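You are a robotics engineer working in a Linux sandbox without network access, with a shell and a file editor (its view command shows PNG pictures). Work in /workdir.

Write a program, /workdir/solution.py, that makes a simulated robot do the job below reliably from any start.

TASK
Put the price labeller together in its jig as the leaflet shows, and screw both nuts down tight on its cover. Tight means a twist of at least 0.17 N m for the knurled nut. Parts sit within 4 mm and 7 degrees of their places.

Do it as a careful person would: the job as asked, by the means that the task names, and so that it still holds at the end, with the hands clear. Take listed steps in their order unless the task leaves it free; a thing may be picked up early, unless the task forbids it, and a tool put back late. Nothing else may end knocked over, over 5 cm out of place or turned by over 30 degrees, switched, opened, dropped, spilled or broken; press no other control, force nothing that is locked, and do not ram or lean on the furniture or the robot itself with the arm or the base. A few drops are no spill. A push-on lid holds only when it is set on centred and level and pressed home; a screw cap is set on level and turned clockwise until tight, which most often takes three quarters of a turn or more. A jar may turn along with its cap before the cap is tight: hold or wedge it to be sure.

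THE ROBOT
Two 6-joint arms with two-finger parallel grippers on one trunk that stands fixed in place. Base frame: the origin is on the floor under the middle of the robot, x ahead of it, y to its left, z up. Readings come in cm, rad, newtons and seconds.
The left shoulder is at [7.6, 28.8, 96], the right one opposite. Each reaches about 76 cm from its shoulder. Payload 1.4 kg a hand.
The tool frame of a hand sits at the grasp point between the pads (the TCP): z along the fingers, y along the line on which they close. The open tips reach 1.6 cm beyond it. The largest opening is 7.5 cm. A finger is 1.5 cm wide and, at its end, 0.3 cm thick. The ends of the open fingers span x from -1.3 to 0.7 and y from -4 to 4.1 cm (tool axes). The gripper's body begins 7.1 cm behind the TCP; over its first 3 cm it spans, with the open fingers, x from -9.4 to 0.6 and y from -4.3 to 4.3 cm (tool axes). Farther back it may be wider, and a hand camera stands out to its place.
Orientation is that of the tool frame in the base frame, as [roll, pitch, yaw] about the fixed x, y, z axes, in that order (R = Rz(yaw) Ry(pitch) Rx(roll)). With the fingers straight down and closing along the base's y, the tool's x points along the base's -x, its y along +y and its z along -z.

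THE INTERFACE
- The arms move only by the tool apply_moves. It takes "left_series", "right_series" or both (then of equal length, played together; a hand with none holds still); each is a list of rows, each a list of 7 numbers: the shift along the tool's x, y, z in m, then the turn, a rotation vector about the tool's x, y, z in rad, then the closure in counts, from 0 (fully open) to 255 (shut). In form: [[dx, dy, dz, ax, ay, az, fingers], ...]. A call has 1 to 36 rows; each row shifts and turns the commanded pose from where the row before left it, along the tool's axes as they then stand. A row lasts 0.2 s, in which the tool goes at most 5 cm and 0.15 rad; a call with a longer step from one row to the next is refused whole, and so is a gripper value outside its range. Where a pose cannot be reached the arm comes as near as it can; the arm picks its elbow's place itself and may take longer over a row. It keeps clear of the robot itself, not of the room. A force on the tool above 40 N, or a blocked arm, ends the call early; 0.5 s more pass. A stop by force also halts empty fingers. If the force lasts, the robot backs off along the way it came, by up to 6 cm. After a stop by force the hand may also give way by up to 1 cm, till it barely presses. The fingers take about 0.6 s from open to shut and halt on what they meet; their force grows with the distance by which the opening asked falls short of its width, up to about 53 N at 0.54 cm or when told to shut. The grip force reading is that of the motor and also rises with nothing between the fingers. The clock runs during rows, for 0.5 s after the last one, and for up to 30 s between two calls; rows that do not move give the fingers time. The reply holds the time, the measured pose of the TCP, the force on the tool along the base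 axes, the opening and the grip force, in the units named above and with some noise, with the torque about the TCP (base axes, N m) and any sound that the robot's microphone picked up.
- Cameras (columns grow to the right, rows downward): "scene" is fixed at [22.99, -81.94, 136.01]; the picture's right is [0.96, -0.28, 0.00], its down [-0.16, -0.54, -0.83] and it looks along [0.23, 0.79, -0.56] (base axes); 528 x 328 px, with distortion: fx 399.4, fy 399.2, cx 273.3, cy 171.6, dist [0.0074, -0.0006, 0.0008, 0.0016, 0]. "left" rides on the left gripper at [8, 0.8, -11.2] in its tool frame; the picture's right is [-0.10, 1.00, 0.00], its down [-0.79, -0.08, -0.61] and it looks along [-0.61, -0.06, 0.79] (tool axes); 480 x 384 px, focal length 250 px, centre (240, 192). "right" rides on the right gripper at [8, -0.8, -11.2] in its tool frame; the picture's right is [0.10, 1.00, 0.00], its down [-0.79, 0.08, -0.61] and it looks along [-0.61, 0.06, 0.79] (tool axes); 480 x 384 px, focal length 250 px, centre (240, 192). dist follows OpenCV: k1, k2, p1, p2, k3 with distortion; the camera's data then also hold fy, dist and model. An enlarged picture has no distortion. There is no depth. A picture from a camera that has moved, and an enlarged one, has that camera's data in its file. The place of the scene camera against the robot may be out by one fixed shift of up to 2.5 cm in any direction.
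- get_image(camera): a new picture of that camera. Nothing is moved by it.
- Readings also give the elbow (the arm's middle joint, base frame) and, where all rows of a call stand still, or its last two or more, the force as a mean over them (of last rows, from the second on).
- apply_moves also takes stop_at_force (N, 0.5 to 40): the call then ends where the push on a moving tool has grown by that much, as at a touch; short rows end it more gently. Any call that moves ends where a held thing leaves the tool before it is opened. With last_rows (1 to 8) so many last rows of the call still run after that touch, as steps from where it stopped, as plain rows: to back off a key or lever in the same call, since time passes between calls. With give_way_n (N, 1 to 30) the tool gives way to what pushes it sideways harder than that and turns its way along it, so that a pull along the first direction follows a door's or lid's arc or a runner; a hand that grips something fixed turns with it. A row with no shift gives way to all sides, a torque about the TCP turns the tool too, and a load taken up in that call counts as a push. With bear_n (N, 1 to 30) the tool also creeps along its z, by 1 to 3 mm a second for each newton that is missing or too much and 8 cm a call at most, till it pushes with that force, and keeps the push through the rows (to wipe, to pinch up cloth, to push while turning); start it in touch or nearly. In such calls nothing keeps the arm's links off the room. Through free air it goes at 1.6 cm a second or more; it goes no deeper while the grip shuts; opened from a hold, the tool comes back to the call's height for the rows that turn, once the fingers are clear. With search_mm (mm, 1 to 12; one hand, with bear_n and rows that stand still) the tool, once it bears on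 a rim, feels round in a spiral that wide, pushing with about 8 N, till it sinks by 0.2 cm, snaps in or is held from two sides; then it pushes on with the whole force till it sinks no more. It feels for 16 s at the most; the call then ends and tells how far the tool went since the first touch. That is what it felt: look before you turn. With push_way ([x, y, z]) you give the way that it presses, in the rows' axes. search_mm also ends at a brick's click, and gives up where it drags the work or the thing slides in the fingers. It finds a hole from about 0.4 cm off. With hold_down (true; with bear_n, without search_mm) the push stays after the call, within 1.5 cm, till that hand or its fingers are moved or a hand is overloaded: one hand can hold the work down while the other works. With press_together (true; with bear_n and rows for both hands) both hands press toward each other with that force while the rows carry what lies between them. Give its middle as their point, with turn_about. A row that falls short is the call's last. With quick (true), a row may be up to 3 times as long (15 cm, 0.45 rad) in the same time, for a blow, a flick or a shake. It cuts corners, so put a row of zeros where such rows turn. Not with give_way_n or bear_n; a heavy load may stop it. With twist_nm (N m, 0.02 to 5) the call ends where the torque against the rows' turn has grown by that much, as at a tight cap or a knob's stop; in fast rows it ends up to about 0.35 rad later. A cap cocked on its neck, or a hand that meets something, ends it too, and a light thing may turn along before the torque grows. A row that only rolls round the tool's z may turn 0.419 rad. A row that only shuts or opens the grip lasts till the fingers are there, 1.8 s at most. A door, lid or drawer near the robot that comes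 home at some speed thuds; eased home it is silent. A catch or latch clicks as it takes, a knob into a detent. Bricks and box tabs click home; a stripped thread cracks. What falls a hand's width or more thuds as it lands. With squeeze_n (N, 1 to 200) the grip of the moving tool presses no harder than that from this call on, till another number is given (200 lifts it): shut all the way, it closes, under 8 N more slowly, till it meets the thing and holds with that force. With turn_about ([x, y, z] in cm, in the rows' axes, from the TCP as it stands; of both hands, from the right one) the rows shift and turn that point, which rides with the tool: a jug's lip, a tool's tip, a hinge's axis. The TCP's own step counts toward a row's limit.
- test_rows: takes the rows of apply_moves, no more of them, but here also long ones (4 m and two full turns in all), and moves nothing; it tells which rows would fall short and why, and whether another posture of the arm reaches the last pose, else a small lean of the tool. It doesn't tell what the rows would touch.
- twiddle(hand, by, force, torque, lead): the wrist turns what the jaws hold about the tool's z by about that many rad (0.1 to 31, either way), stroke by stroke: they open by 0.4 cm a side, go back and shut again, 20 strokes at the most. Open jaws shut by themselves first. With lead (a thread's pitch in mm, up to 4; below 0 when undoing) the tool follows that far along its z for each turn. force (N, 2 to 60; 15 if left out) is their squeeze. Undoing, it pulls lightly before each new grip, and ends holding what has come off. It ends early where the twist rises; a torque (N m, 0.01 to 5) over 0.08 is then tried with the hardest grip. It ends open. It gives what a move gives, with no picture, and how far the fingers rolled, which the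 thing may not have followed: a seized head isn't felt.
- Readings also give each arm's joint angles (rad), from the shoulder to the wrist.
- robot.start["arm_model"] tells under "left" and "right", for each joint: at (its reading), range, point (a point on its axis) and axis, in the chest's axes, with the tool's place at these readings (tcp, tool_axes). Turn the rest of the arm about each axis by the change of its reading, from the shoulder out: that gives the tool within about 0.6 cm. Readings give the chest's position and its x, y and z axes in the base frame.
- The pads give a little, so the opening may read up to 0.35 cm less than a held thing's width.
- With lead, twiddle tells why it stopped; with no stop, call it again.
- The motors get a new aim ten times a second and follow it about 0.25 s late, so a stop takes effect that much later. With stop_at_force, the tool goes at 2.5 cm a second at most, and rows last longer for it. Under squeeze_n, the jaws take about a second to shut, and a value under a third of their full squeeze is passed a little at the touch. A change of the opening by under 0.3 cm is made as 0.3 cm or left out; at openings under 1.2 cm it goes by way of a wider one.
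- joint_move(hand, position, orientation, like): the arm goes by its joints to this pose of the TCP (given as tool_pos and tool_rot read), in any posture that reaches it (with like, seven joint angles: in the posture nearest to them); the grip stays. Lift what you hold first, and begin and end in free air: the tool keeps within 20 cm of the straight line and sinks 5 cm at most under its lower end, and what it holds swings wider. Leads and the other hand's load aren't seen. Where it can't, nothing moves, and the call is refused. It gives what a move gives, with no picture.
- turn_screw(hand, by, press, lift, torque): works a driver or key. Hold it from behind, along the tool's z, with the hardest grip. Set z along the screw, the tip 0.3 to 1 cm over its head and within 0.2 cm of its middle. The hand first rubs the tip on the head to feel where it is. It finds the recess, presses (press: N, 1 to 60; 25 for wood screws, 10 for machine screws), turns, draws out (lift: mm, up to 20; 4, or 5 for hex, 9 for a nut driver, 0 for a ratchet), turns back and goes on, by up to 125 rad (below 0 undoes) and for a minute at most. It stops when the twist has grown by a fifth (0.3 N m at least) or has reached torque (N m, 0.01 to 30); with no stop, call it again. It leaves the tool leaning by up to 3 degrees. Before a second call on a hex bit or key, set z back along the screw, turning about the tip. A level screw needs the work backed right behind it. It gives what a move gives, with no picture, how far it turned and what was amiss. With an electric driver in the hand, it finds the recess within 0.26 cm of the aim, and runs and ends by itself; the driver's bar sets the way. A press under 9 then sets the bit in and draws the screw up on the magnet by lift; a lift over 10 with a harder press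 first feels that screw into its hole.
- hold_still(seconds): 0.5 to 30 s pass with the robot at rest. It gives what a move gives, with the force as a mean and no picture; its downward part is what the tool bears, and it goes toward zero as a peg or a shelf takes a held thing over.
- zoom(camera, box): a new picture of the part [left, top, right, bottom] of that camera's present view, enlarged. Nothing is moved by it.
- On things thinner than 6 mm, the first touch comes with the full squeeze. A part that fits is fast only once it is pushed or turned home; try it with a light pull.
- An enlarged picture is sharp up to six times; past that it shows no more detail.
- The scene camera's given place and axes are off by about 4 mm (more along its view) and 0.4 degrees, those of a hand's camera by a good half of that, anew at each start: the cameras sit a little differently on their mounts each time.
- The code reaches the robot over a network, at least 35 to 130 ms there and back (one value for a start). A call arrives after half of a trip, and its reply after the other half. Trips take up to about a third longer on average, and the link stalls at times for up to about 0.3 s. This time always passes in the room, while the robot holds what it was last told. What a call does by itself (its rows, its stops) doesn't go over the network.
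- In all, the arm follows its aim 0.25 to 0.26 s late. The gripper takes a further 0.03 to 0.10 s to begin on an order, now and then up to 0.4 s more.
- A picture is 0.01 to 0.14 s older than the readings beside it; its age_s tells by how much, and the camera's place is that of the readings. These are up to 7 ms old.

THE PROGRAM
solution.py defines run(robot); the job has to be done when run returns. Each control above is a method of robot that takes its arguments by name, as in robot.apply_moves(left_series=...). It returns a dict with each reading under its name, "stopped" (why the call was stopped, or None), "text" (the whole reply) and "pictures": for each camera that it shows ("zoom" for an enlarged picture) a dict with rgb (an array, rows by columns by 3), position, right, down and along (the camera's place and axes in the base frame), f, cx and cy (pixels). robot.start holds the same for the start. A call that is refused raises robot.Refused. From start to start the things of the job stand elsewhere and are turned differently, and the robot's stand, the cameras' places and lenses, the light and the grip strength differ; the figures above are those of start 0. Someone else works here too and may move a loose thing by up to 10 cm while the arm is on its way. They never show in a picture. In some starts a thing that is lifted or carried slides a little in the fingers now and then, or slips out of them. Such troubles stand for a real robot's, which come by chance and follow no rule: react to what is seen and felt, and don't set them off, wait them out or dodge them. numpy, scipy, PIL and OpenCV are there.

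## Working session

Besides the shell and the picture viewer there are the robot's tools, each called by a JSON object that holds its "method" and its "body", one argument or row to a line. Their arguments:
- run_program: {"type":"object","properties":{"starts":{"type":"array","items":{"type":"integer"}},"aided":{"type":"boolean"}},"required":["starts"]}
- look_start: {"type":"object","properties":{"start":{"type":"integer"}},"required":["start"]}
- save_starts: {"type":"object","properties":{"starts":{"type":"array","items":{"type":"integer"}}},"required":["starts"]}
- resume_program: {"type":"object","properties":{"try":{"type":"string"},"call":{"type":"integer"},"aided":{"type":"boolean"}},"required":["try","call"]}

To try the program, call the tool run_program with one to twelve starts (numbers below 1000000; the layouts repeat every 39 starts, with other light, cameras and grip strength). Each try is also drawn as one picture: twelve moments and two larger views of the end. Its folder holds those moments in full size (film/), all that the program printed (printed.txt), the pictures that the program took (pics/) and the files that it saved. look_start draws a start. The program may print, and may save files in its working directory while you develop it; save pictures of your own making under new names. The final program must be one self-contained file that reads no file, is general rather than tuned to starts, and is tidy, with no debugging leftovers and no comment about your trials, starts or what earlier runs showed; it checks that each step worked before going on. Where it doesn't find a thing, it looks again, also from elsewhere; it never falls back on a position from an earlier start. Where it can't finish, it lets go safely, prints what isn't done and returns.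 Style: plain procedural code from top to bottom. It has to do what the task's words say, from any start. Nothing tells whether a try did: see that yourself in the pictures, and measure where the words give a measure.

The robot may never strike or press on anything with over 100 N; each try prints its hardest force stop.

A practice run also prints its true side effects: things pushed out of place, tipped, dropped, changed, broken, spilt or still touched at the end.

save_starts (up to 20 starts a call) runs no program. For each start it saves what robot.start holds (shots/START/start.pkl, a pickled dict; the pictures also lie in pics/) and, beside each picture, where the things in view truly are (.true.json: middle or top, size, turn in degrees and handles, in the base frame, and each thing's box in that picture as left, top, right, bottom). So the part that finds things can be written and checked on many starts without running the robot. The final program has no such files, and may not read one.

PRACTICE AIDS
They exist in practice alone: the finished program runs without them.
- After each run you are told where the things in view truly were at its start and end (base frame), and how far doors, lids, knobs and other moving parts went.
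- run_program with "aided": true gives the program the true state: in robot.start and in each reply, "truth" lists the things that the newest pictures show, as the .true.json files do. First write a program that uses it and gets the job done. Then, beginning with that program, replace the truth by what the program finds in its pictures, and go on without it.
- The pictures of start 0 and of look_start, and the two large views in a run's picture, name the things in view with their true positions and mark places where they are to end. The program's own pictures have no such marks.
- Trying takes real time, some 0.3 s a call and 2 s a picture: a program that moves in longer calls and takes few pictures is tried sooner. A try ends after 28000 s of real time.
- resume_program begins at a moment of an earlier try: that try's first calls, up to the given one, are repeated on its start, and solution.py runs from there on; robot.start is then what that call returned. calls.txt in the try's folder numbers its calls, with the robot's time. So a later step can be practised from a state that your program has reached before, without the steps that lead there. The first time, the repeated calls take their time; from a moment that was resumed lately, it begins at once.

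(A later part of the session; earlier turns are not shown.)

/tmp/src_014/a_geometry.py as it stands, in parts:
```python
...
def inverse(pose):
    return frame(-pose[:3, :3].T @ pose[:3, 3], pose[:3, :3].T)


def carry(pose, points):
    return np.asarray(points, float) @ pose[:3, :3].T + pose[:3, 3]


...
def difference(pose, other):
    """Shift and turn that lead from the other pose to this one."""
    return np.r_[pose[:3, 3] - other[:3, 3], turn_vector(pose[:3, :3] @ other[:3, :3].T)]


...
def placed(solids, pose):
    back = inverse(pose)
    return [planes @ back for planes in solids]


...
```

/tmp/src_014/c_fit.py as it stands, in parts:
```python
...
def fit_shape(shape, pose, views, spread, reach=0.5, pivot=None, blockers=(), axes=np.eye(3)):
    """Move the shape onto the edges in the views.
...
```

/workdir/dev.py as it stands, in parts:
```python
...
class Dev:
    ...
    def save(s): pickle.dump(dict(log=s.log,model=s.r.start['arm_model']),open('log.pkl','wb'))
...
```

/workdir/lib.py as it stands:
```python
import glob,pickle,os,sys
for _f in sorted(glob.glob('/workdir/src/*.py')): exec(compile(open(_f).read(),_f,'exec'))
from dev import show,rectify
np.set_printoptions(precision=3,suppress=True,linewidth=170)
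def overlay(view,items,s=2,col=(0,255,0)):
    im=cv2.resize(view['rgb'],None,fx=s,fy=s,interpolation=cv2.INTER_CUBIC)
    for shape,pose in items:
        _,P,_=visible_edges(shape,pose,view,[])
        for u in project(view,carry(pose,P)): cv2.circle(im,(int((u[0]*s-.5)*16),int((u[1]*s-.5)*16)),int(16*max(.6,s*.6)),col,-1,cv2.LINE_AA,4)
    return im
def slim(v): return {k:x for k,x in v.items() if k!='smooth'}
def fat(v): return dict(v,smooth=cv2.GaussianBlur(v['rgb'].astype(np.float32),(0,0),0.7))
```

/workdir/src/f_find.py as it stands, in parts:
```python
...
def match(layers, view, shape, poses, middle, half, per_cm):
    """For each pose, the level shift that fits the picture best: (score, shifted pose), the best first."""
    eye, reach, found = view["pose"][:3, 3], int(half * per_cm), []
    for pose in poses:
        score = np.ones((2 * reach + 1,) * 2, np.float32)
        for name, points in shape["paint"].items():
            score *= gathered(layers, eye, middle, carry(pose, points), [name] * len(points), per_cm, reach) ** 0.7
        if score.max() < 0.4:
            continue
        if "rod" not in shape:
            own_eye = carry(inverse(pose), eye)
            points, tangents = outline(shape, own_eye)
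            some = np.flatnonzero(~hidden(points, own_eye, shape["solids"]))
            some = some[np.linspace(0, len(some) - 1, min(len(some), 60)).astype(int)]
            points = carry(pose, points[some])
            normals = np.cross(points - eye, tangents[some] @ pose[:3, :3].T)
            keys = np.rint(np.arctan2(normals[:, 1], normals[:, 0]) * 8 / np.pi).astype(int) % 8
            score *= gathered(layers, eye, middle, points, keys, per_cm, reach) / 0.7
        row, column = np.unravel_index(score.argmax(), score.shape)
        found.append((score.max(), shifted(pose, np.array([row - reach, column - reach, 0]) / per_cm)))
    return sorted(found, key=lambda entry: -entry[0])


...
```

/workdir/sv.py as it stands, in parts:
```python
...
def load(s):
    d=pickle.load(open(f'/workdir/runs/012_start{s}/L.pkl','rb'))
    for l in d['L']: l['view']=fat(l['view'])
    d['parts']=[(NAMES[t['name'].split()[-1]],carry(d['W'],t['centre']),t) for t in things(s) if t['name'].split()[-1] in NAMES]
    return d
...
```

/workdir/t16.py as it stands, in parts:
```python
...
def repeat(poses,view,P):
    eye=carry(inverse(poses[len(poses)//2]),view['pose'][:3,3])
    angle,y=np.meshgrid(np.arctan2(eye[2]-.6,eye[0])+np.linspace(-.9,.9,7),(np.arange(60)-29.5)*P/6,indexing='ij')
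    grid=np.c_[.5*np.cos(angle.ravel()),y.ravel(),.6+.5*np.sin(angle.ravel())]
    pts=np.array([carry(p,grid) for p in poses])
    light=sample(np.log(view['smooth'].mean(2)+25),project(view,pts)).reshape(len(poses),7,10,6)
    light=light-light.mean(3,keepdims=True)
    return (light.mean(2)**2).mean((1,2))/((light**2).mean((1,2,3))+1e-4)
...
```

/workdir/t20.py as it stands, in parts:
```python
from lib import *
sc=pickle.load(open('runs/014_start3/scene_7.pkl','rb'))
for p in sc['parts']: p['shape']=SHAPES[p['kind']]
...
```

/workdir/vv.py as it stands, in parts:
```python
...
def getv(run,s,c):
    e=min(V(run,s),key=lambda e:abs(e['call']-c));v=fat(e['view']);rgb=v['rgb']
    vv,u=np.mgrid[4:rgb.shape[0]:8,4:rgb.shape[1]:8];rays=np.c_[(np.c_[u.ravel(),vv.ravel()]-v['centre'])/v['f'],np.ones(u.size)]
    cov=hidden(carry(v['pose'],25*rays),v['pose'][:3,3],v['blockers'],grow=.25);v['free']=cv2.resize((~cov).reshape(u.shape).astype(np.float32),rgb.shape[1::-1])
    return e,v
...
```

```bash
cd /workdir && cat src/h_do.py src/i_nuts.py; cat vv.py
```

```text
# ---------------------------------------------------------------- taking, carrying and placing

def sight_part(scene, arm, part, pose, spread, reach, axes=np.eye(3), pivot=None):
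    """The part's pose from one new picture, or None if it does not show near the given one."""
    kind, blockers = part["kind"], blockers_of(scene, part)
    pivot = middle_of(kind, pose) if pivot is None else pivot
    view = look(arm, carry(pose, part["shape"]["points"]), 10 + 12 * reach)
    for wider in (1, 2.5):
        seen, score = fit_part(kind, pose, [view], wider * np.array(spread), wider * reach, blockers, axes, pivot)
        if kind == "spring":
            start = pose if arm["load"] is part else seen
            seen, score = fit_coils(start, view, wider * np.minimum(spread, 0.15), blockers, axes, pivot)
        if score > 0.55:
            return seen
    return None


def sight_load(scene, arm):
    """See how the part lies between the fingers. Tells whether it shows there."""
    pose, part = tool(arm), arm["load"]
    tilt = min(0.08, 0.4 / size_of(part["kind"]))
    spin = tilt if part["kind"] == "cover" else 0.015
    seen = sight_part(scene, arm, part, pose @ arm["held"], [0.15, 0.05, 0.15, spin, tilt, spin], 0.45, pose[:3, :3],
                      carry(pose, (0.1, 0, 1.2)))
    if seen is not None:
        arm["held"] = inverse(pose) @ seen
    return seen is not None


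def holding(arm):
    return arm["load"] is not None and arm["width"] > 0.5


def rise(arm):
    """Go up to the height of travel, first the way in which things slide out of the fingers."""
    if arm["goal"][2, 3] < CARRY_HEIGHT - 0.5:
        top = lifted(arm["goal"])
        if abs(arm["goal"][2, 1]) > 0.1:
            move(arm, shifted(arm["goal"], 2 * way_in(arm["goal"])))
        move(arm, top)


def pick(scene, part, way):
    """Take the part as planned. Tells whether the fingers hold it."""
    arm, grasp, kind = take_turn(scene, way["arm"]), way["grasp"], part["kind"]
    goal = way["pose"] @ grasp["pose"]
    over = (part["points"][:, 2].max() + 0.9 - carry(goal, (0.1, 0, 1.6))[2]) * way_in(goal)
    set_fingers(arm, way["opening"])
    if swing(arm, lifted(goal)) or approach(arm, shifted(goal, over)):
        return False
    tilt = min(0.03, 0.15 / size_of(kind))
    seen = sight_part(scene, arm, part, part["pose"], [0.25, 0.25, 0.12, tilt, tilt, 2 * tilt], 0.6)
    if seen is None or np.any(np.array(unlike(kind, seen, part["pose"])) > (0.9, 0.2)):
        return False
    goal = seen @ inverse(part["pose"]) @ goal
    if approach(arm, shifted(goal, over)) or not settle(arm, goal, 0.13, 4) and missed(arm, goal) > 0.3:
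        return False
    off = (inverse(tool(arm)) @ goal)[:3, 3] * (1, 0, 1)
    set_fingers(arm, 0, HANDLING[kind]["squeeze"])
    part["handled"] = True
    if abs(arm["width"] + 0.1 - grasp["width"]) > 0.4:
        set_fingers(arm, way["opening"])
        return False
    arm.update(load=part, held=frame(off) @ inverse(grasp["pose"]))
    note(scene, part, None)
    move(arm, lifted(arm["goal"]))
    return holding(arm)


def missed(arm, goal):
    return np.linalg.norm(tool(arm)[:3, 3] - goal[:3, 3])


def let_go(scene, arm, margin):
    """Open the fingers just clear of the part."""
    part = arm["load"]
    note(scene, part, upright(part["kind"], tool(arm) @ arm["held"]))
    arm["load"] = None
    set_fingers(arm, min(7.5, arm["width"] + 0.1 + margin))


def height_over(arm, goal):
    """How far the held part is above this pose of it."""
    kind = arm["load"]["kind"]
    return middle_of(kind, tool(arm) @ arm["held"])[2] - middle_of(kind, goal)[2]


def hover(scene, arm, seat, height):
    """Bring the held part exactly over its seat, by sight. Gives the seat as the arm reckons it here, or None."""
    goal = seat
    for extra in (0.5, 0.0, 0.0):
        aimed = goal @ inverse(arm["held"])
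        if approach(arm, shifted(aimed, (height + extra) * UP)) or not holding(arm) or not sight_load(scene, arm):
            return None
        if seat_for_load(scene, arm, [seat]) is None:
            return None
        load = placed(arm["load"]["shape"]["solids"], tool(arm) @ arm["held"])
        goal = sight_jig(scene, arm, load) @ inverse(scene["jig"]) @ seat
        if not extra and np.linalg.norm((goal @ inverse(arm["held"]) - aimed)[:3, 3]) < 0.08:
            break
    return None if approach(arm, shifted(goal @ inverse(arm["held"]), height * UP)) else goal


def seat_for_load(scene, arm, seats):
    """The best of these poses for the part as it now lies in the fingers, or None if the hand has no room there."""
    grasp = {"pose": inverse(arm["held"]), "width": arm["width"]}
    seat = best_hold(arm, scene["things"], [shifted(seat, 0.3 * UP) for seat in seats], grasp, (0.4,))[1]
    return None if seat is None else shifted(seat, -0.3 * UP)


def feel_round(arm, reach):
    """Keep pressing and rub the held part round in a widening spiral, so that it drops in where it can."""
    pose, share = arm["goal"], np.linspace(0, 1, 30)
    offsets = np.minimum(1.6 * share, 5 - 5 * share).clip(0, 1)[:, None] * np.c_[np.cos(19 * share), np.sin(19 * share), 0 * share]
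    return play(arm, [angles_for(arm, shifted(pose, offset * reach)) + arm["trail"] for offset in offsets])


def insert(scene, arm, seat):
    """Lower the held part on to its seat. Tells whether it went in."""
    kind = arm["load"]["kind"]
    entry = HANDLING[kind]["entry"]
    for attempt in range(4):
        goal = hover(scene, arm, seat, entry + 0.45)
        if goal is None:
            return False
        aimed = goal @ inverse(arm["held"])
        for height in (entry - 0.8, -0.3) if entry > 1 else (-0.3,):
            stopped = move(arm, shifted(aimed, height * UP), 0.5)
            if not stopped and (height_over(arm, goal) > max(height, 0) + 0.36 or kind in ("spring", "nut")):
                stopped = feel_round(arm, np.array([0.3, 0.7, 0]) if kind == "spring" else 0.5)
            if stopped or height_over(arm, goal) > max(height, 0) + 0.42:
                break
        else:
            if kind == "nut":
                start_nut(scene, arm, goal[:3, 3])
            return holding(arm)
        move(arm, shifted(aimed, (entry + 1.2) * UP))
    return False


def rolled(pose, centre, angle):
    """The pose turned clockwise about the upright line through the centre."""
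    return nudged(pose, np.r_[0, 0, 0, -angle * UP], centre)


def stroke(arm, start, centre, first, last, **options):
    """Swing the hand about the upright line through the centre, between two clockwise angles from the start."""
    *via, goal = [rolled(start, centre, angle) for angle in np.linspace(first, last, 2 + int(abs(last - first) / 0.2))[1:]]
    return move(arm, goal, 2.0, via, **options)


def start_nut(scene, arm, centre):
    """Give the nut as much of a first turn as the hand has room for."""
    start, angle = shifted(arm["goal"], 0.1 * UP), 0.0
    while angle < 1.5:
        pose = rolled(start, centre, angle + 0.1)
        if not reachable(arm, pose, 0.06) or room(scene["things"], hand_shape(3.2), shifted(pose, 0.2 * UP)) < 0.15:
            break
        angle += 0.1
    stroke(arm, start, centre, 0, angle)


def set_down(arm, aimed):
    """Lower the held part to this pose of the tool."""
    rise(arm)
    if not swing(arm, lifted(aimed)) and not approach(arm, shifted(aimed, 1.0 * UP)):
        move(arm, aimed, 0.5)


def is_seated(scene, part):
    if not part["found"]:
        return False
    kind, seat = part["kind"], scene["jig"] @ part["seat"]
    off = middle_of(kind, part["pose"]) - middle_of(kind, seat)
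    return np.hypot(np.hypot(*off[:2]), max(off[2], 0)) < 0.3 and off[2] > -1 and unlike(kind, part["pose"], seat)[1] < 0.09


def locate(scene, part, pose):
    """Find the part again, at this pose if it is there."""
    return examine(scene, part, pose) or search(scene, part, middle_of(part["kind"], pose))


def bring(scene, part):
    """One go at the part: take it, and put it on its seat or down where it can be taken better."""
    way = plan(scene, part)
    if way is None:
        return
    arm = way["arm"]
    if pick(scene, part, way):
        back, seen = shifted(way["pose"] @ way["grasp"]["pose"], 0.1 * UP), sight_load(scene, arm)
        if not way["seats"]:
            part["stops"] += 1
            set_down(arm, way["goal"] @ inverse(arm["held"]) if seen else back)
        else:
            seat = seat_for_load(scene, arm, alike_poses(part["kind"], way["goal"])) if seen else None
            if seat is None or swing(arm, lifted(seat @ inverse(arm["held"]))) or not insert(scene, arm, seat):
                if holding(arm):
                    set_down(arm, back)
    if arm["load"] is not None:
        let_go(scene, arm, 0.6)
    rise(arm)


def assemble(scene, part):
    """Work on the part until it is seen on its seat."""
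    for _ in range(8):
        if not part["found"] and not search(scene, part, scene["jig"][:3, 3]):
            return False
        if is_seated(scene, part):
            return True
        bring(scene, part)
        locate(scene, part, part["pose"])
    return is_seated(scene, part)

# ---------------------------------------------------------------- screwing the nuts down

NUT_OPENING, TIGHT = 3.6, 0.33


def nut_height(nut):
    """How far the nut still is from the cover."""
    return nut["pose"][2, 3] - TABLE - NUT_DOWN


def plan_strokes(scene, nut):
    """The arm, its first pose and the angle for the longest strokes on the nut; None if no hand has room there."""
    centre, things = np.r_[nut["pose"][:2, 3], TABLE + NUT_DOWN], others(scene["things"], nut)
    best = (0.0, None)
    for arm in scene["arms"]:
        for pitch in np.radians(np.arange(10, 55, 5)):
            poses = [flat(*centre, bearing(arm, centre) + yaw) @ tip_pose(pitch, 0.38) for yaw in np.linspace(1.2, -1.2, 25)]
            free, count = ndimage.label([reachable(arm, pose, 0.1) and reachable(arm, shifted(pose, 4 * UP), 0.05)
                                         and room(things, hand_shape(NUT_OPENING), pose) > 0.2 for pose in poses])
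            for run in [np.flatnonzero(free == label + 1) for label in range(count)]:
                span = 0.1 * (len(run) - 1)
                if span > 0.55 and span + 2 - 1.5 * pitch > best[0]:
                    best = (span + 2 - 1.5 * pitch, (arm, poses[run[0]], span))
    return best[1]


def straddle(scene, arm, nut, start, span):
    """Bring the open fingers round the nut, halfway through a stroke. Gives the stroke's first pose and its centre."""
    centre = nut["pose"][:3, 3]
    start = shifted(start, max(0.0, nut_height(nut)) * UP)
    goal = rolled(start, centre, span / 2)
    set_fingers(take_turn(scene, arm), NUT_OPENING)
    if swing(arm, lifted(goal)) or approach(arm, shifted(goal, 1.7 * UP)):
        return None
    seen = sight_part(scene, arm, nut, nut["pose"], [0.2, 0.2, 0.1, 0.005, 0.005, 0.005], 0.45)
    if seen is None:
        return None
    shift = seen[:3, 3] - centre
    if approach(arm, shifted(goal, shift + 1.7 * UP)):
        return None
    settle(arm, shifted(goal, shift), 0.1, 4)
    return (shifted(start, shift), centre + shift) if missed(arm, arm["goal"]) < 0.25 and arm["in_step"] else None


def grip_nut(arm, squeeze):
    set_fingers(arm, 0, squeeze)
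    return abs(arm["width"] - 2.28) < 0.25


def run_down(arm, start, centre, span, height):
    """Turn the nut stroke by stroke until the twist rises, following it down."""
    at = span / 2
    for count in range(int(2 * np.pi * (height / LEAD + 2) / span)):
        pose = shifted(start, -min(height, count * span * LEAD / (2 * np.pi)) * UP)
        stopped = count > 0 and stroke(arm, pose, centre, at, 0)
        stopped = stopped or not grip_nut(arm, 30) or stroke(arm, pose, centre, 0 if count else at, span, twist_nm=0.1)
        set_fingers(arm, NUT_OPENING)
        at = span
        if stopped:
            return


def pull_tight(arm, start, centre, span):
    """Turn the nut on in small steps with the hardest grip. Tells whether it bore a twist well over the one asked."""
    angles = np.arange(max(0.0, span / 2 - 0.5), min(span, span / 2 + 0.5), 0.07)
    at, friction, twists = span / 2, [], [0.0]
    for angle in (angles[0], *angles[2::3], angles[0]):
        if stroke(arm, start, centre, at, angle):
            return False
        friction += [arm["torque"][2]] if angle > at else []
        at = angle
    for before, angle in zip(angles, angles[1:]) if grip_nut(arm, 200) else ():
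        if stroke(arm, start, centre, before, angle) or arm["width"] < 2:
            break
        twists.append(arm["torque"][2] - np.mean(friction))
        if np.mean(twists[-2:]) > TIGHT:
            stroke(arm, start, centre, angle, angle - 0.1)
            break
    set_fingers(arm, NUT_OPENING)
    return np.mean(twists[-2:]) > TIGHT


def tighten(scene, nut):
    """Screw the nut down. Tells whether it took the twist and is seen on the cover."""
    for _ in range(6):
        way = plan_strokes(scene, nut) if assemble(scene, nut) else None
        if way is None:
            return False
        arm, start, span = way
        stance, tight = straddle(scene, arm, nut, start, span), False
        if stance is not None and nut_height(nut) < 0.25 and nut["run down"]:
            tight = nut["run down"] = pull_tight(arm, *stance, span)
        elif stance is not None:
            run_down(arm, *stance, span, max(0.0, nut_height(nut)))
            nut["run down"] = True
        rise(arm)
        if locate(scene, nut, flat(*nut["pose"][:2, 3], TABLE + NUT_DOWN)) and tight and nut_height(nut) < 0.25:
            return True
    return False
"""vv.py [-s scale] [-n] run:start:call ... -> /tmp/a.png"""
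from lib import *
from PIL import Image
_C={}
def V(run,s):
    if (run,s) not in _C: _C[run,s]=pickle.load(open(f'/workdir/runs/{int(run):03d}_start{s}/V.pkl','rb'))
    return _C[run,s]
def getv(run,s,c):
    e=min(V(run,s),key=lambda e:abs(e['call']-c));v=fat(e['view']);rgb=v['rgb']
    vv,u=np.mgrid[4:rgb.shape[0]:8,4:rgb.shape[1]:8];rays=np.c_[(np.c_[u.ravel(),vv.ravel()]-v['centre'])/v['f'],np.ones(u.size)]
    cov=hidden(carry(v['pose'],25*rays),v['pose'][:3,3],v['blockers'],grow=.25);v['free']=cv2.resize((~cov).reshape(u.shape).astype(np.float32),rgb.shape[1::-1])
    return e,v
if __name__=='__main__':
    A=sys.argv[1:];sc=.7;no=False;ims=[]
    if A[0]=='-s': sc=float(A[1]);A=A[2:]
    if A[0]=='-n': no=True;A=A[1:]
    for a in A:
        run,s,cs=a.split(':')
        for c in cs.split(','):
            e,v=getv(run,s,int(c))
            im=overlay(v,[] if no else [(CASE if f[0]=='case' else SHAPES[f[0]],f[1]) for f in e['fits']],sc)
            im=cv2.resize(im,(int(480*sc),int(384*sc)));cv2.putText(im,f"{s}:{e['call']}",(3,14),0,.5,(255,255,0),1);ims.append(im)
    n=min(len(ims),int(1400/480/sc));ims+=[ims[0]*0]*(-len(ims)%n)
    Image.fromarray(np.vstack([np.hstack(ims[i:i+n]) for i in range(0,len(ims),n)])).save('/tmp/a.png')
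```

```bash
cd /workdir && head -50 runs/018_start3/log.txt | cut -c1-200; python vv.py -s 0.72 -n 18:3:9,12,15,16,24,27,36,39
```

```text
[0] PLAN nut right cost 1.2 pitch 35 open 3.6 seat q (0.2,0.6,2.1,-0.2,0.0,0.0) (0.6,1.1,1.0,0.5,0.0,0.0)
[3]     approach (-2.2,0.3,-1.6) rot (-0.6,4.4,5.7)
[4]    sight nut 0.98 (0.6,0.3,0.1) deg(0.1,0.4,-0.0)
[5]     approach (1.8,0.0,0.1) rot (0.8,-6.5,-2.1)
[6]     approach (0.5,-0.2,0.1) rot (-2.2,-0.2,-0.3)
[8]     move z9.3 (0.1,0.6,-1.8) F (-0.5,-0.8,-2.2) w2.30
[8]   pick nut True w 2.30/2.36
[9]    sight nut 0.97 (-1.5,0.0,-0.4) deg(0.0,-0.1,-0.0)
[11]     approach (-1.0,-2.2,-2.5) rot (-0.4,6.5,-1.2)
[12]    sight nut 1.00 (-0.2,0.0,0.2) deg(0.0,-0.1,-0.0)
[13]    jig 0.52 n21 (0.0,-0.0,0.0) mrad(0.0,0.0,0.0)
[14]     approach (-0.1,-0.5,-3.6) rot (-7.2,1.8,-1.3)
[15]    sight nut 1.00 (-0.1,0.0,0.1) deg(0.0,-0.1,-0.0)
[16]    jig 0.00 n0 (0.0,-0.0,0.0) mrad(0.0,0.0,0.0)
[17]     approach (-0.7,-0.5,-2.9) rot (-7.2,0.5,1.7)
[18]     move z6.6 (0.4,2.7,5.8) F (-0.1,-0.9,1.1) w2.30
[19]     feel (1.5,2.8,5.8)
[20]     stroke 0.00>0.70 tq 0.05 (1.1,0.8,4.5) w2.30 
[20]   insert True
[22]     move z9.3 (0.3,0.4,0.7) F (-0.9,-1.1,-0.5) w2.99
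[27]    jig 0.92 n39 (0.0,-0.0,0.0) mrad(0.0,0.0,0.0)
[30]    jig 0.85 n280 (0.3,0.3,0.1) mrad(1.2,-0.2,-0.3)
[30]   identify nut 0.00 (4.0,11.0,6.2) y-95 T6
[36]   identify nut 0.96 (17.3,11.2,0.6) y89 T1
[36]   SEARCH nut True
[36] PLAN nut left cost 2.4 pitch 49 open 3.1 seat q (-0.4,1.2,1.0,0.1,0.0,0.0) (-0.4,0.7,1.8,-0.2,-0.0,0.0)
[39]     approach (-1.0,1.3,-1.8) rot (2.7,-1.3,-2.9)
[40]    sight nut 0.98 (-0.6,-2.4,-1.2) deg(0.1,-0.4,-0.0)
[41]     approach (0.2,0.0,-3.1) rot (2.1,5.7,2.1)
[42]     approach (3.7,-0.1,4.3) rot (-2.0,-5.6,-0.8)
[43]     approach (-1.0,-0.2,1.2) rot (-2.2,-2.4,2.7)
[44]     approach (0.6,-1.7,3.3) rot (-3.1,-9.5,-0.8)
[45]     approach (-0.5,-0.8,-0.0) rot (-1.3,5.6,-0.7)
[47]     move z9.3 (-3.7,0.5,-7.6) F (-1.0,0.8,-1.7) w2.27
[47]   pick nut True w 2.27/2.36
[48]    sight nut 0.99 (0.2,0.0,0.4) deg(0.0,0.1,-0.0)
[50]     approach (-2.7,1.1,-4.9) rot (8.3,6.4,0.3)
[51]    sight nut 1.00 (-0.2,0.0,0.3) deg(-0.1,0.1,0.1)
[52]    jig 0.81 n190 (0.7,0.3,-0.3) mrad(-0.8,1.5,2.5)
[53]     approach (-1.0,0.4,1.2) rot (-5.7,0.4,-3.4)
[54]    sight nut 1.00 (0.0,0.0,-0.0) deg(0.0,0.0,-0.0)
[55]    jig 0.78 n179 (0.6,0.4,-0.5) mrad(-0.7,2.0,1.7)
[56]     approach (1.5,-0.3,0.1) rot (-1.1,-7.5,0.5)
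[57]     move z6.6 (-0.4,0.0,1.4) F (-0.9,1.2,2.3) w2.27
[58]     feel (-1.7,0.3,0.3)
[59]     stroke 0.00>1.30 tq 0.02 (-0.4,2.0,1.0) w2.23 
[59]   insert True
[61]     move z9.3 (-1.4,1.1,1.1) F (-6.5,0.9,-0.7) w2.92
[65]    jig 0.87 n38 (0.0,-0.0,0.0) mrad(0.0,0.0,0.0)
[68]    jig 0.85 n295 (0.8,-0.5,1.1) mrad(-0.0,-0.4,-0.6)
```

View /tmp/a.png

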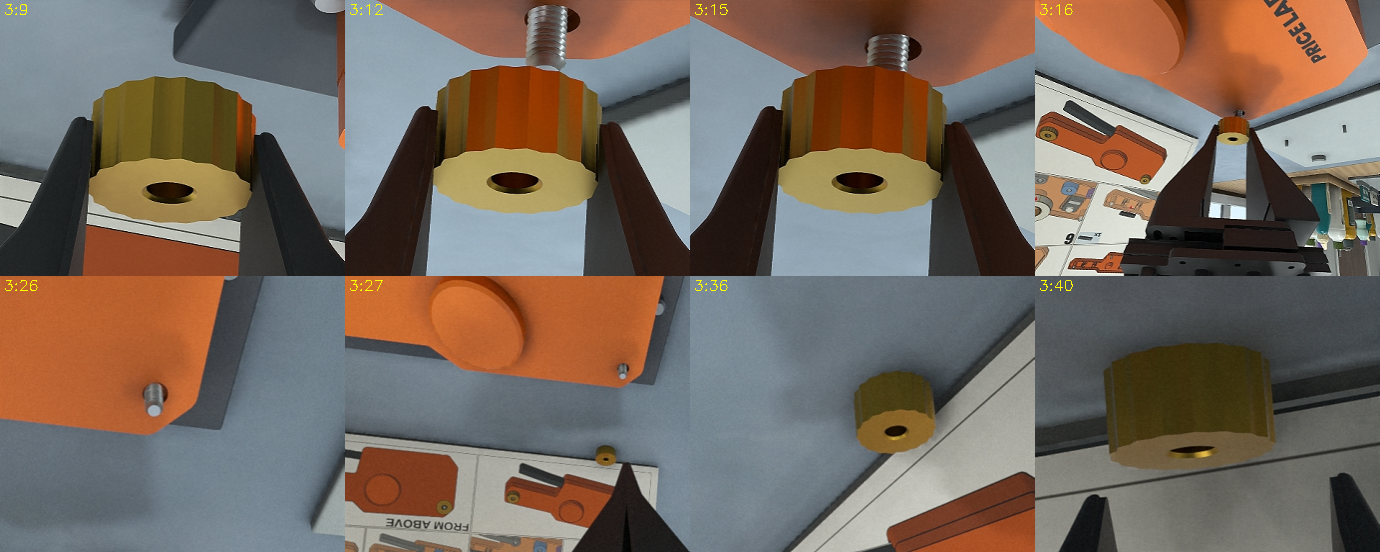

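```bash
cd /workdir && python vv.py -s 0.95 -n 18:3:4,9,12,48,51,54; sed -n 50,70p runs/018_start3/log.txt | cut -c1-160; python - <<'E'
import json,glob
for s in range(20):
    f=glob.glob(f'/workdir/shots/{s}/**/*scene*.true.json',recursive=True)
    t=json.load(open(f[0]))
    t=t if isinstance(t,list) else t.get('things',t)
    if s==0: print([x for x in t if 'nut' in x['name']])
    print(s,[(x['name'][:8],x.get('tilt')) for x in t if x.get('tilt',0)>3])
E
```

```text
[68]    jig 0.85 n295 (0.8,-0.5,1.1) mrad(-0.0,-0.4,-0.6)
[68]   identify nut 0.98 (3.6,10.5,4.8) y-36 T0
[68] DONE nut (-0.5,-0.8,-8.2) t=740
[68] SNAP 8
[68] STROKES ('left', 'pitch 25 span 2.4') [([54.5, 6.7, 79.0], 113.0, 180), ([41.3, -23.8, 75.2], -64.0, 42)]
[71]     approach (-0.9,1.1,-2.0) rot (-1.5,-0.9,0.2)
[72]    sight nut 0.99 (0.6,0.8,0.2) deg(-0.0,0.0,-0.0)
[73]     approach (-1.1,0.4,-1.5) rot (1.7,-0.3,-5.5)
[74]     approach (-1.5,-0.6,0.3) rot (-2.8,0.6,0.3)
[75]     approach (0.4,-0.4,-0.3) rot (2.4,3.8,-0.9)
[77]     stroke 1.20>2.40 tq 0.00 (-0.9,0.5,-0.9) w2.23 
[79]     stroke 2.40>0.00 tq -0.03 (-1.0,-0.2,1.5) w3.64 
[81]     stroke 0.00>2.40 tq 0.01 (-0.5,-0.6,1.4) w2.20 
[83]     stroke 2.40>0.00 tq -0.04 (-1.7,-0.2,1.2) w3.60 
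[85]     stroke 0.00>2.40 tq 0.04 (-1.1,0.6,1.2) w2.23 
[87]     stroke 2.40>0.00 tq -0.02 (-0.6,-0.3,-0.2) w3.64 
[89]     stroke 0.00>2.40 tq 0.04 (-1.0,-0.6,0.5) w2.27 
[91]     stroke 2.40>0.00 tq 0.00 (-0.9,-0.0,-0.0) w3.56 
[93]     stroke 0.00>2.40 tq -0.04 (-1.6,-0.5,-0.5) w2.30 
[95]     move z9.3 (-2.1,0.9,-1.9) F (-1.5,-0.1,0.0) w3.60
[99]    jig 0.92 n37 (0.0,-0.0,0.0) mrad(0.0,0.0,0.0)
[{'name': 'knurled nut', 'centre': [34.8, -4.0, 74.6], 'size': [2.4, 2.3, 1.2], 'yaw': -125.0, 'tilt': 0, 'foot_top_z': [74.0, 75.2], 'box': [228, 202, 238, 211]}, {'name': 'knurled nut', 'centre': [66.2, -11.7, 74.6], 'size': [2.4, 2.3, 1.2], 'yaw': -49.0, 'tilt': 0, 'foot_top_z': [74.0, 75.2], 'box': [357, 198, 368, 207]}]
0 [('label ro', 12)]
1 []
2 []
3 [('knurled ', 42)]
4 [('label ro', 12), ('return s', 158)]
5 [('return s', 19), ('squeeze ', 90)]
6 [('label ro', 11), ('return s', 159), ('squeeze ', 7)]
7 [('label ro', 9), ('squeeze ', 7)]
8 [('label ro', 12)]
9 []
10 []
11 []
12 []
13 [('label ro', 13), ('return s', 13)]
14 []
15 [('return s', 86)]
16 []
17 []
18 []
19 [('return s', 135)]
```

View /tmp/a.png

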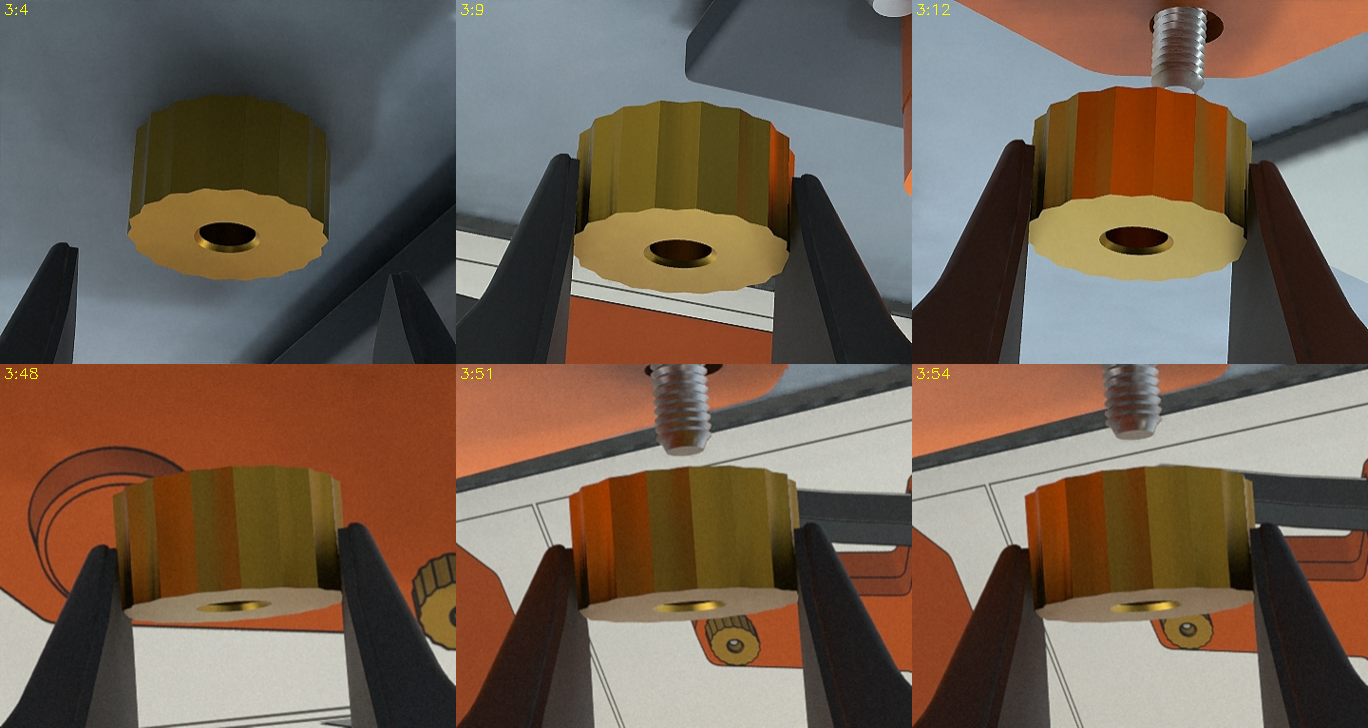

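```bash
cd /workdir && ls runs | tail -12; for d in runs/015_* runs/016_* runs/017_*; do echo == $d; head -32 $d/log.txt | cut -c1-170 | grep -v approach; done | head -90
```

```text
012_start6
012_start7
013_start3
013_start8
014_start0
014_start3
014_start4
014_start8
015_start3
016_start3
017_start3
018_start3
== runs/015_start3
[0] PLAN nut right cost 1.3 pitch 7 open 3.6 seat q (0.2,0.9,1.4,0.7,0.0,0.0) (0.3,1.0,1.1,1.1,-0.1,-1.5)
[4]    sight nut 0.97 (0.3,1.1,-0.3) deg(-0.0,0.2,-0.0)
[8]     move z9.3 (-0.0,-0.1,-2.4) F (0.2,-0.3,-1.5) w2.30
[8]   pick nut True w 2.30/2.36
[9]    sight nut 1.00 (-1.8,0.1,-1.7) deg(0.0,-0.0,-0.0)
[12]    sight nut 0.97 (0.0,-0.0,-0.1) deg(-0.0,0.1,0.0)
[13]    jig 0.98 n118 (-0.4,1.8,-0.6) mrad(-0.2,-0.2,2.2)
[15]    sight nut 0.99 (0.1,-0.0,-0.1) deg(-0.0,0.1,0.0)
[16]    jig 0.97 n93 (0.0,2.0,-0.4) mrad(0.1,-0.8,1.5)
[18]     move z7.0 (-1.4,1.1,-0.7) F (1.3,-0.5,0.4) w2.30
[18] h 1.0 0.93
[19]     move z6.8 (-0.7,-0.2,0.5) F (-1.3,-0.5,1.0) w2.30
[19] h 0.8 0.85
[20]     move z6.6 (-0.9,0.6,2.3) F (0.2,0.0,1.4) w2.30
[20] h 0.6 0.83
[21]     move z6.4 (0.3,0.3,2.3) F (1.8,0.8,2.0) w2.27
[21] h 0.4 0.63
[22]     move z6.2 (0.2,0.5,4.1) F (-1.1,-0.8,1.0) w2.27
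[22] h 0.2 0.61
[23]     move z6.0 (0.2,0.6,6.0) F (-0.6,-0.1,2.0) w2.27
[23] h 0 0.60
[24] TRUTH on [([52.6, -14.2, 79.6], -75.0, 0), ([41.3, -23.8, 75.2], -64.0, 42)]
[24] SNAP n
[25]     move z6.4 (0.0,0.7,3.2) F (-2.0,-1.2,-1.1) w2.27
[26]     move z6.4 (0.6,1.3,3.2) F (3.7,0.2,1.5) w2.23
[26]    roll -0.4 h 0.67 tq (-80.0,90.0,50.0) lag (0.4,-7.9,1.7) True
== runs/016_start3
[1]     move z6.4 (-0.3,0.8,2.9) F (-1.3,-0.4,-1.4) w2.27
[2]     move z6.4 (0.3,1.3,2.5) F (2.1,-0.3,0.9) w2.23
[2]    roll first -0.40 tq (-10.0,50.0,70.0) lag (-1.4,-5.7,4.5) None
[3]     move z7.4 (-0.5,0.8,-2.3) F (6.8,1.9,-2.9) w2.23
[3] pulled 1.1728371844616419
[4] TRUTH pulled ([52.5, -14.2, 80.0], -95.0, 1)
[5]     move z6.6 (-0.3,1.2,0.5) F (3.1,0.4,1.2) w2.23
[7]     move z9.1 (0.0,1.9,1.5) F (0.3,-0.4,-0.8) w3.53
[11] w 2.3 sq 12 12.2
[12]     move z7.0 (-0.2,-0.8,-3.1) F (2.6,0.7,-2.3) w2.27
[12]    roll on -1.30 tq (30.0,30.0,30.0) lag (-4.4,7.5,2.4) None
[14] TRUTH 0 ([52.5, -14.2, 79.5], 118.0, 0)
[15]     move z7.0 (1.7,-0.5,0.5) F (-7.7,-1.0,0.2) w3.56
[16] w 2.3 sq 12 14.2
[17]     move z7.0 (0.9,-2.0,-0.3) F (-2.2,-2.0,0.1) w2.27
[17]    roll on -1.30 tq (0.0,0.0,40.0) lag (-7.4,-0.5,4.6) None
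[19] TRUTH 1 ([52.5, -14.2, 79.5], -28.0, 0)
[19] turned 146.0
[20]     move z7.0 (0.8,0.4,-0.3) F (-2.0,0.3,0.2) w3.56
[21] w 2.3 sq 12 13.0
[22]     move z7.0 (0.6,-3.1,-1.5) F (-2.5,-3.2,-0.5) w2.30
[22]    roll on -1.30 tq (-20.0,-40.0,30.0) lag (-9.5,6.3,-1.5) None
[24] TRUTH 2 ([52.5, -14.2, 79.5], -175.0, 0)
[24] turned 147.0
[25]     move z6.9 (0.4,-0.6,0.3) F (-2.9,-0.2,0.5) w3.60
[26] w 2.34 sq 12 12.2
[27]     move z6.9 (0.5,-2.3,-1.4) F (-2.3,-2.5,0.6) w2.30
[27]    roll on -1.30 tq (70.0,-50.0,20.0) lag (-9.6,6.2,-2.5) None
[29] TRUTH 3 ([52.5, -14.2, 79.4], 37.0, 0)
[29] turned 148.0
== runs/017_start3
[1]     move z6.3 (-1.0,1.3,1.0) F (-1.8,0.0,0.3) w3.60
[2]     move z6.3 (-1.4,-0.3,-0.6) F (1.1,-0.4,-0.6) w3.60
[3]    roll open 0.30 tq (0.0,40.0,60.0) lag (-3.7,9.7,-7.9) None ([52.5, -14.2, 79.0], -78.0, 0)
[4]    jig 0.71 n362 (-0.2,1.9,0.1) mrad(0.4,1.0,2.2)
[5] w 2.2 sq 56.6
[6]     move z6.3 (-1.8,-0.3,-0.6) F (2.7,0.2,-0.2) w2.20
[7]    roll on 0.26 tq (20.0,10.0,100.0) lag (0.0,7.4,2.6) None ([52.5, -14.2, 79.0], -78.0, 0)
[8]     move z6.3 (-1.7,-0.3,-0.4) F (4.0,0.8,0.3) w2.20
[9]    roll on 0.22 tq (30.0,90.0,180.0) lag (-3.5,7.6,5.6) None ([52.5, -14.2, 79.0], -78.0, 0)
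[10]     move z6.3 (-1.7,-0.3,-0.7) F (2.2,-0.5,0.1) w2.20
[11]    roll on 0.18 tq (10.0,10.0,240.0) lag (-3.1,6.8,14.1) None ([52.5, -14.2, 79.0], -78.0, 0)
[12]     move z6.3 (-1.7,-0.4,-0.6) F (2.4,-0.3,0.8) w2.20
[13]    roll on 0.14 tq (-30.0,40.0,260.0) lag (-3.2,6.7,21.7) None ([52.5, -14.2, 79.0], -80.0, 0)
[14]     move z6.3 (-1.5,-0.4,-0.7) F (-0.1,-1.8,-0.5) w2.20
[15]    roll on 0.10 tq (90.0,-10.0,320.0) lag (-3.9,5.2,19.7) None ([52.5, -14.2, 79.0], -82.0, 0)
[16]     move z6.3 (-1.5,-0.4,-0.7) F (2.2,-0.9,-0.6) w2.20
[17]    roll on 0.06 tq (50.0,90.0,340.0) lag (-4.5,3.9,26.8) None ([52.5, -14.2, 79.0], -84.0, 0)
[18]     move z6.3 (-1.4,-0.3,-0.7) F (1.1,-1.1,-0.3) w2.20
[19]    roll on 0.02 tq (80.0,40.0,390.0) lag (-6.4,5.3,28.8) None ([52.5, -14.2, 79.0], -86.0, 0)
[20]     move z6.3 (-1.8,-0.4,-0.6) F (2.5,-1.8,-0.5) w2.20
[21]    roll on -0.02 tq (10.0,120.0,360.0) lag (-7.4,4.9,31.8) None ([52.5, -14.2, 79.0], -87.0, 0)
[22]     move z6.3 (-1.7,-0.4,-0.7) F (0.7,-1.4,0.9) w2.20
[23]    roll on -0.06 tq (90.0,30.0,460.0) lag (-8.6,4.5,33.9) None ([52.5, -14.2, 79.0], -89.0, 0)
[24]     move z6.3 (-1.8,-0.4,-0.7) F (1.8,-0.8,0.6) w2.20
[25]    roll on -0.10 tq (100.0,50.0,450.0) lag (-11.1,2.8,36.9) None ([52.5, -14.2, 79.0], -91.0, 0)
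[26]     move z6.3 (-1.9,-0.5,-0.7) F (-1.0,-1.2,0.6) w2.20
[27]    roll on -0.14 tq (40.0,10.0,480.0) lag (-10.9,4.9,42.9) None ([52.5, -14.2, 79.0], -92.0, 0)
[28]     move z6.3 (-1.7,-0.4,-0.5) F (0.1,-1.8,0.7) w2.20
[29]    roll on -0.18 tq (10.0,0.0,570.0) lag (-9.8,3.0,51.0) None ([52.5, -14.2, 79.0], -94.0, 0)
[30]     move z6.3 (-1.8,-0.4,-0.5) F (-1.8,-1.9,0.4) w2.20
[31]    roll on -0.22 tq (0.0,90.0,560.0) lag (-12.7,1.4,48.0) None ([52.5, -14.2, 79.0], -95.0, 0)
```

```bash
cd /workdir && ls runs | grep -E '^01[34]' | tr '\n' ' '; for d in runs/014_*; do echo "$d: $(grep -E 'DONE|FAILED' $d/log.txt | awk '{printf "%s%s:%s ", $1,$2,$3}')"; done; grep -h -E "STOPPED|TEXT" runs/01[34]_*/log.txt | cut -c1-150 | sed 's/^\[[0-9]*\] //' | sort | uniq -c | sort -rn | head
```

```text
013_start3 013_start8 014_start0 014_start3 014_start4 014_start8 runs/014_start0: [200]DONE:head [231]DONE:roller [263]DONE:wheel [292]DONE:lever [1077]FAILED:spring 
runs/014_start3: [190]DONE:head [218]DONE:roller [249]DONE:wheel [280]DONE:lever [325]DONE:spring [353]DONE:roll [383]DONE:cover 
runs/014_start4: [725]FAILED:head 
runs/014_start8: [190]DONE:head [218]DONE:roller [249]DONE:wheel [281]DONE:lever [858]FAILED:spring 
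```

```bash
cd /workdir && cat lib.py && cat > t30.py <<'E'
from vv import *
sc=pickle.load(open('runs/014_start3/scene_7.pkl','rb'))
cover=sc['parts'][6];jig=sc['jig']
print(difference(cover['pose'],jig@cover['seat']))
def joined(shape,other,pose):
    return dict(shape,points=np.vstack([shape['points'],carry(pose,other['points'])]),tangents=np.vstack([shape['tangents'],other['tangents']@pose[:3,:3].T]),
      solids=shape['solids']+placed(other['solids'],pose),barrels=shape['barrels']+[(*carry(pose,(x,y,0))[:2],r,lo+pose[2,3],hi+pose[2,3]) for x,y,r,lo,hi in other['barrels']])
ims=[]
for name,rel in (('nom',cover['seat']),('seen',inverse(jig)@cover['pose'])):
  C=joined(CASE,SHAPES['cover'],rel)
  for cw,cz in ((13,12),(16,15),(52,51),(55,54)):
    e,v=getv(18,3,cw);ez,vz=getv(18,3,cz)
    nut=ez['fits'][0][1]
    pose,score,n=fit_shape(C,jig,[v],np.repeat([.15,.004],3),.4,e['tool'][:3,3],placed(SHAPES['nut']['solids'],nut))
    p=carry(jig,(*STUDS[0],5));print(name,cw,f'{score:.2f} {n}',(carry(pose,(*STUDS[0],5))-p).round(3),difference(pose,jig)[3:].round(4))
    if name=='seen':
      for vv in (v,vz): ims.append(cv2.resize(overlay(vv,[(C,pose)],.72),(345,276)))
Image.fromarray(np.vstack([np.hstack(ims[:4]),np.hstack(ims[4:])])).save('/tmp/a.png')
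E
python t30.py
```

```text
import glob,pickle,os,sys
for _f in sorted(glob.glob('/workdir/src/*.py')): exec(compile(open(_f).read(),_f,'exec'))
from dev import show,rectify
np.set_printoptions(precision=3,suppress=True,linewidth=170)
def overlay(view,items,s=2,col=(0,255,0)):
    im=cv2.resize(view['rgb'],None,fx=s,fy=s,interpolation=cv2.INTER_CUBIC)
    for shape,pose in items:
        _,P,_=visible_edges(shape,pose,view,[])
        for u in project(view,carry(pose,P)): cv2.circle(im,(int((u[0]*s-.5)*16),int((u[1]*s-.5)*16)),int(16*max(.6,s*.6)),col,-1,cv2.LINE_AA,4)
    return im
def slim(v): return {k:x for k,x in v.items() if k!='smooth'}
def fat(v): return dict(v,smooth=cv2.GaussianBlur(v['rgb'].astype(np.float32),(0,0),0.7))
[ 0.059  0.03   0.064 -0.004  0.002  0.001]
nom 13 0.82 136 [-0.117  0.309  0.081] [-0.001  0.001 -0.   ]
nom 16 0.77 125 [-0.119  0.3    0.042] [ 0.001  0.002 -0.001]
nom 52 0.65 556 [0.023 0.102 0.046] [-0.002 -0.001  0.004]
nom 55 0.64 544 [0.018 0.113 0.022] [-0.003  0.     0.003]
seen 13 0.85 138 [-0.171  0.286  0.042] [0.    0.002 0.001]
seen 16 0.86 123 [-0.176  0.28   0.02 ] [-0.     0.002  0.001]
seen 52 0.74 555 [0.048 0.025 0.01 ] [ 0.003 -0.     0.004]
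seen 55 0.70 539 [ 0.041  0.031 -0.007] [0.003 0.    0.003]
```

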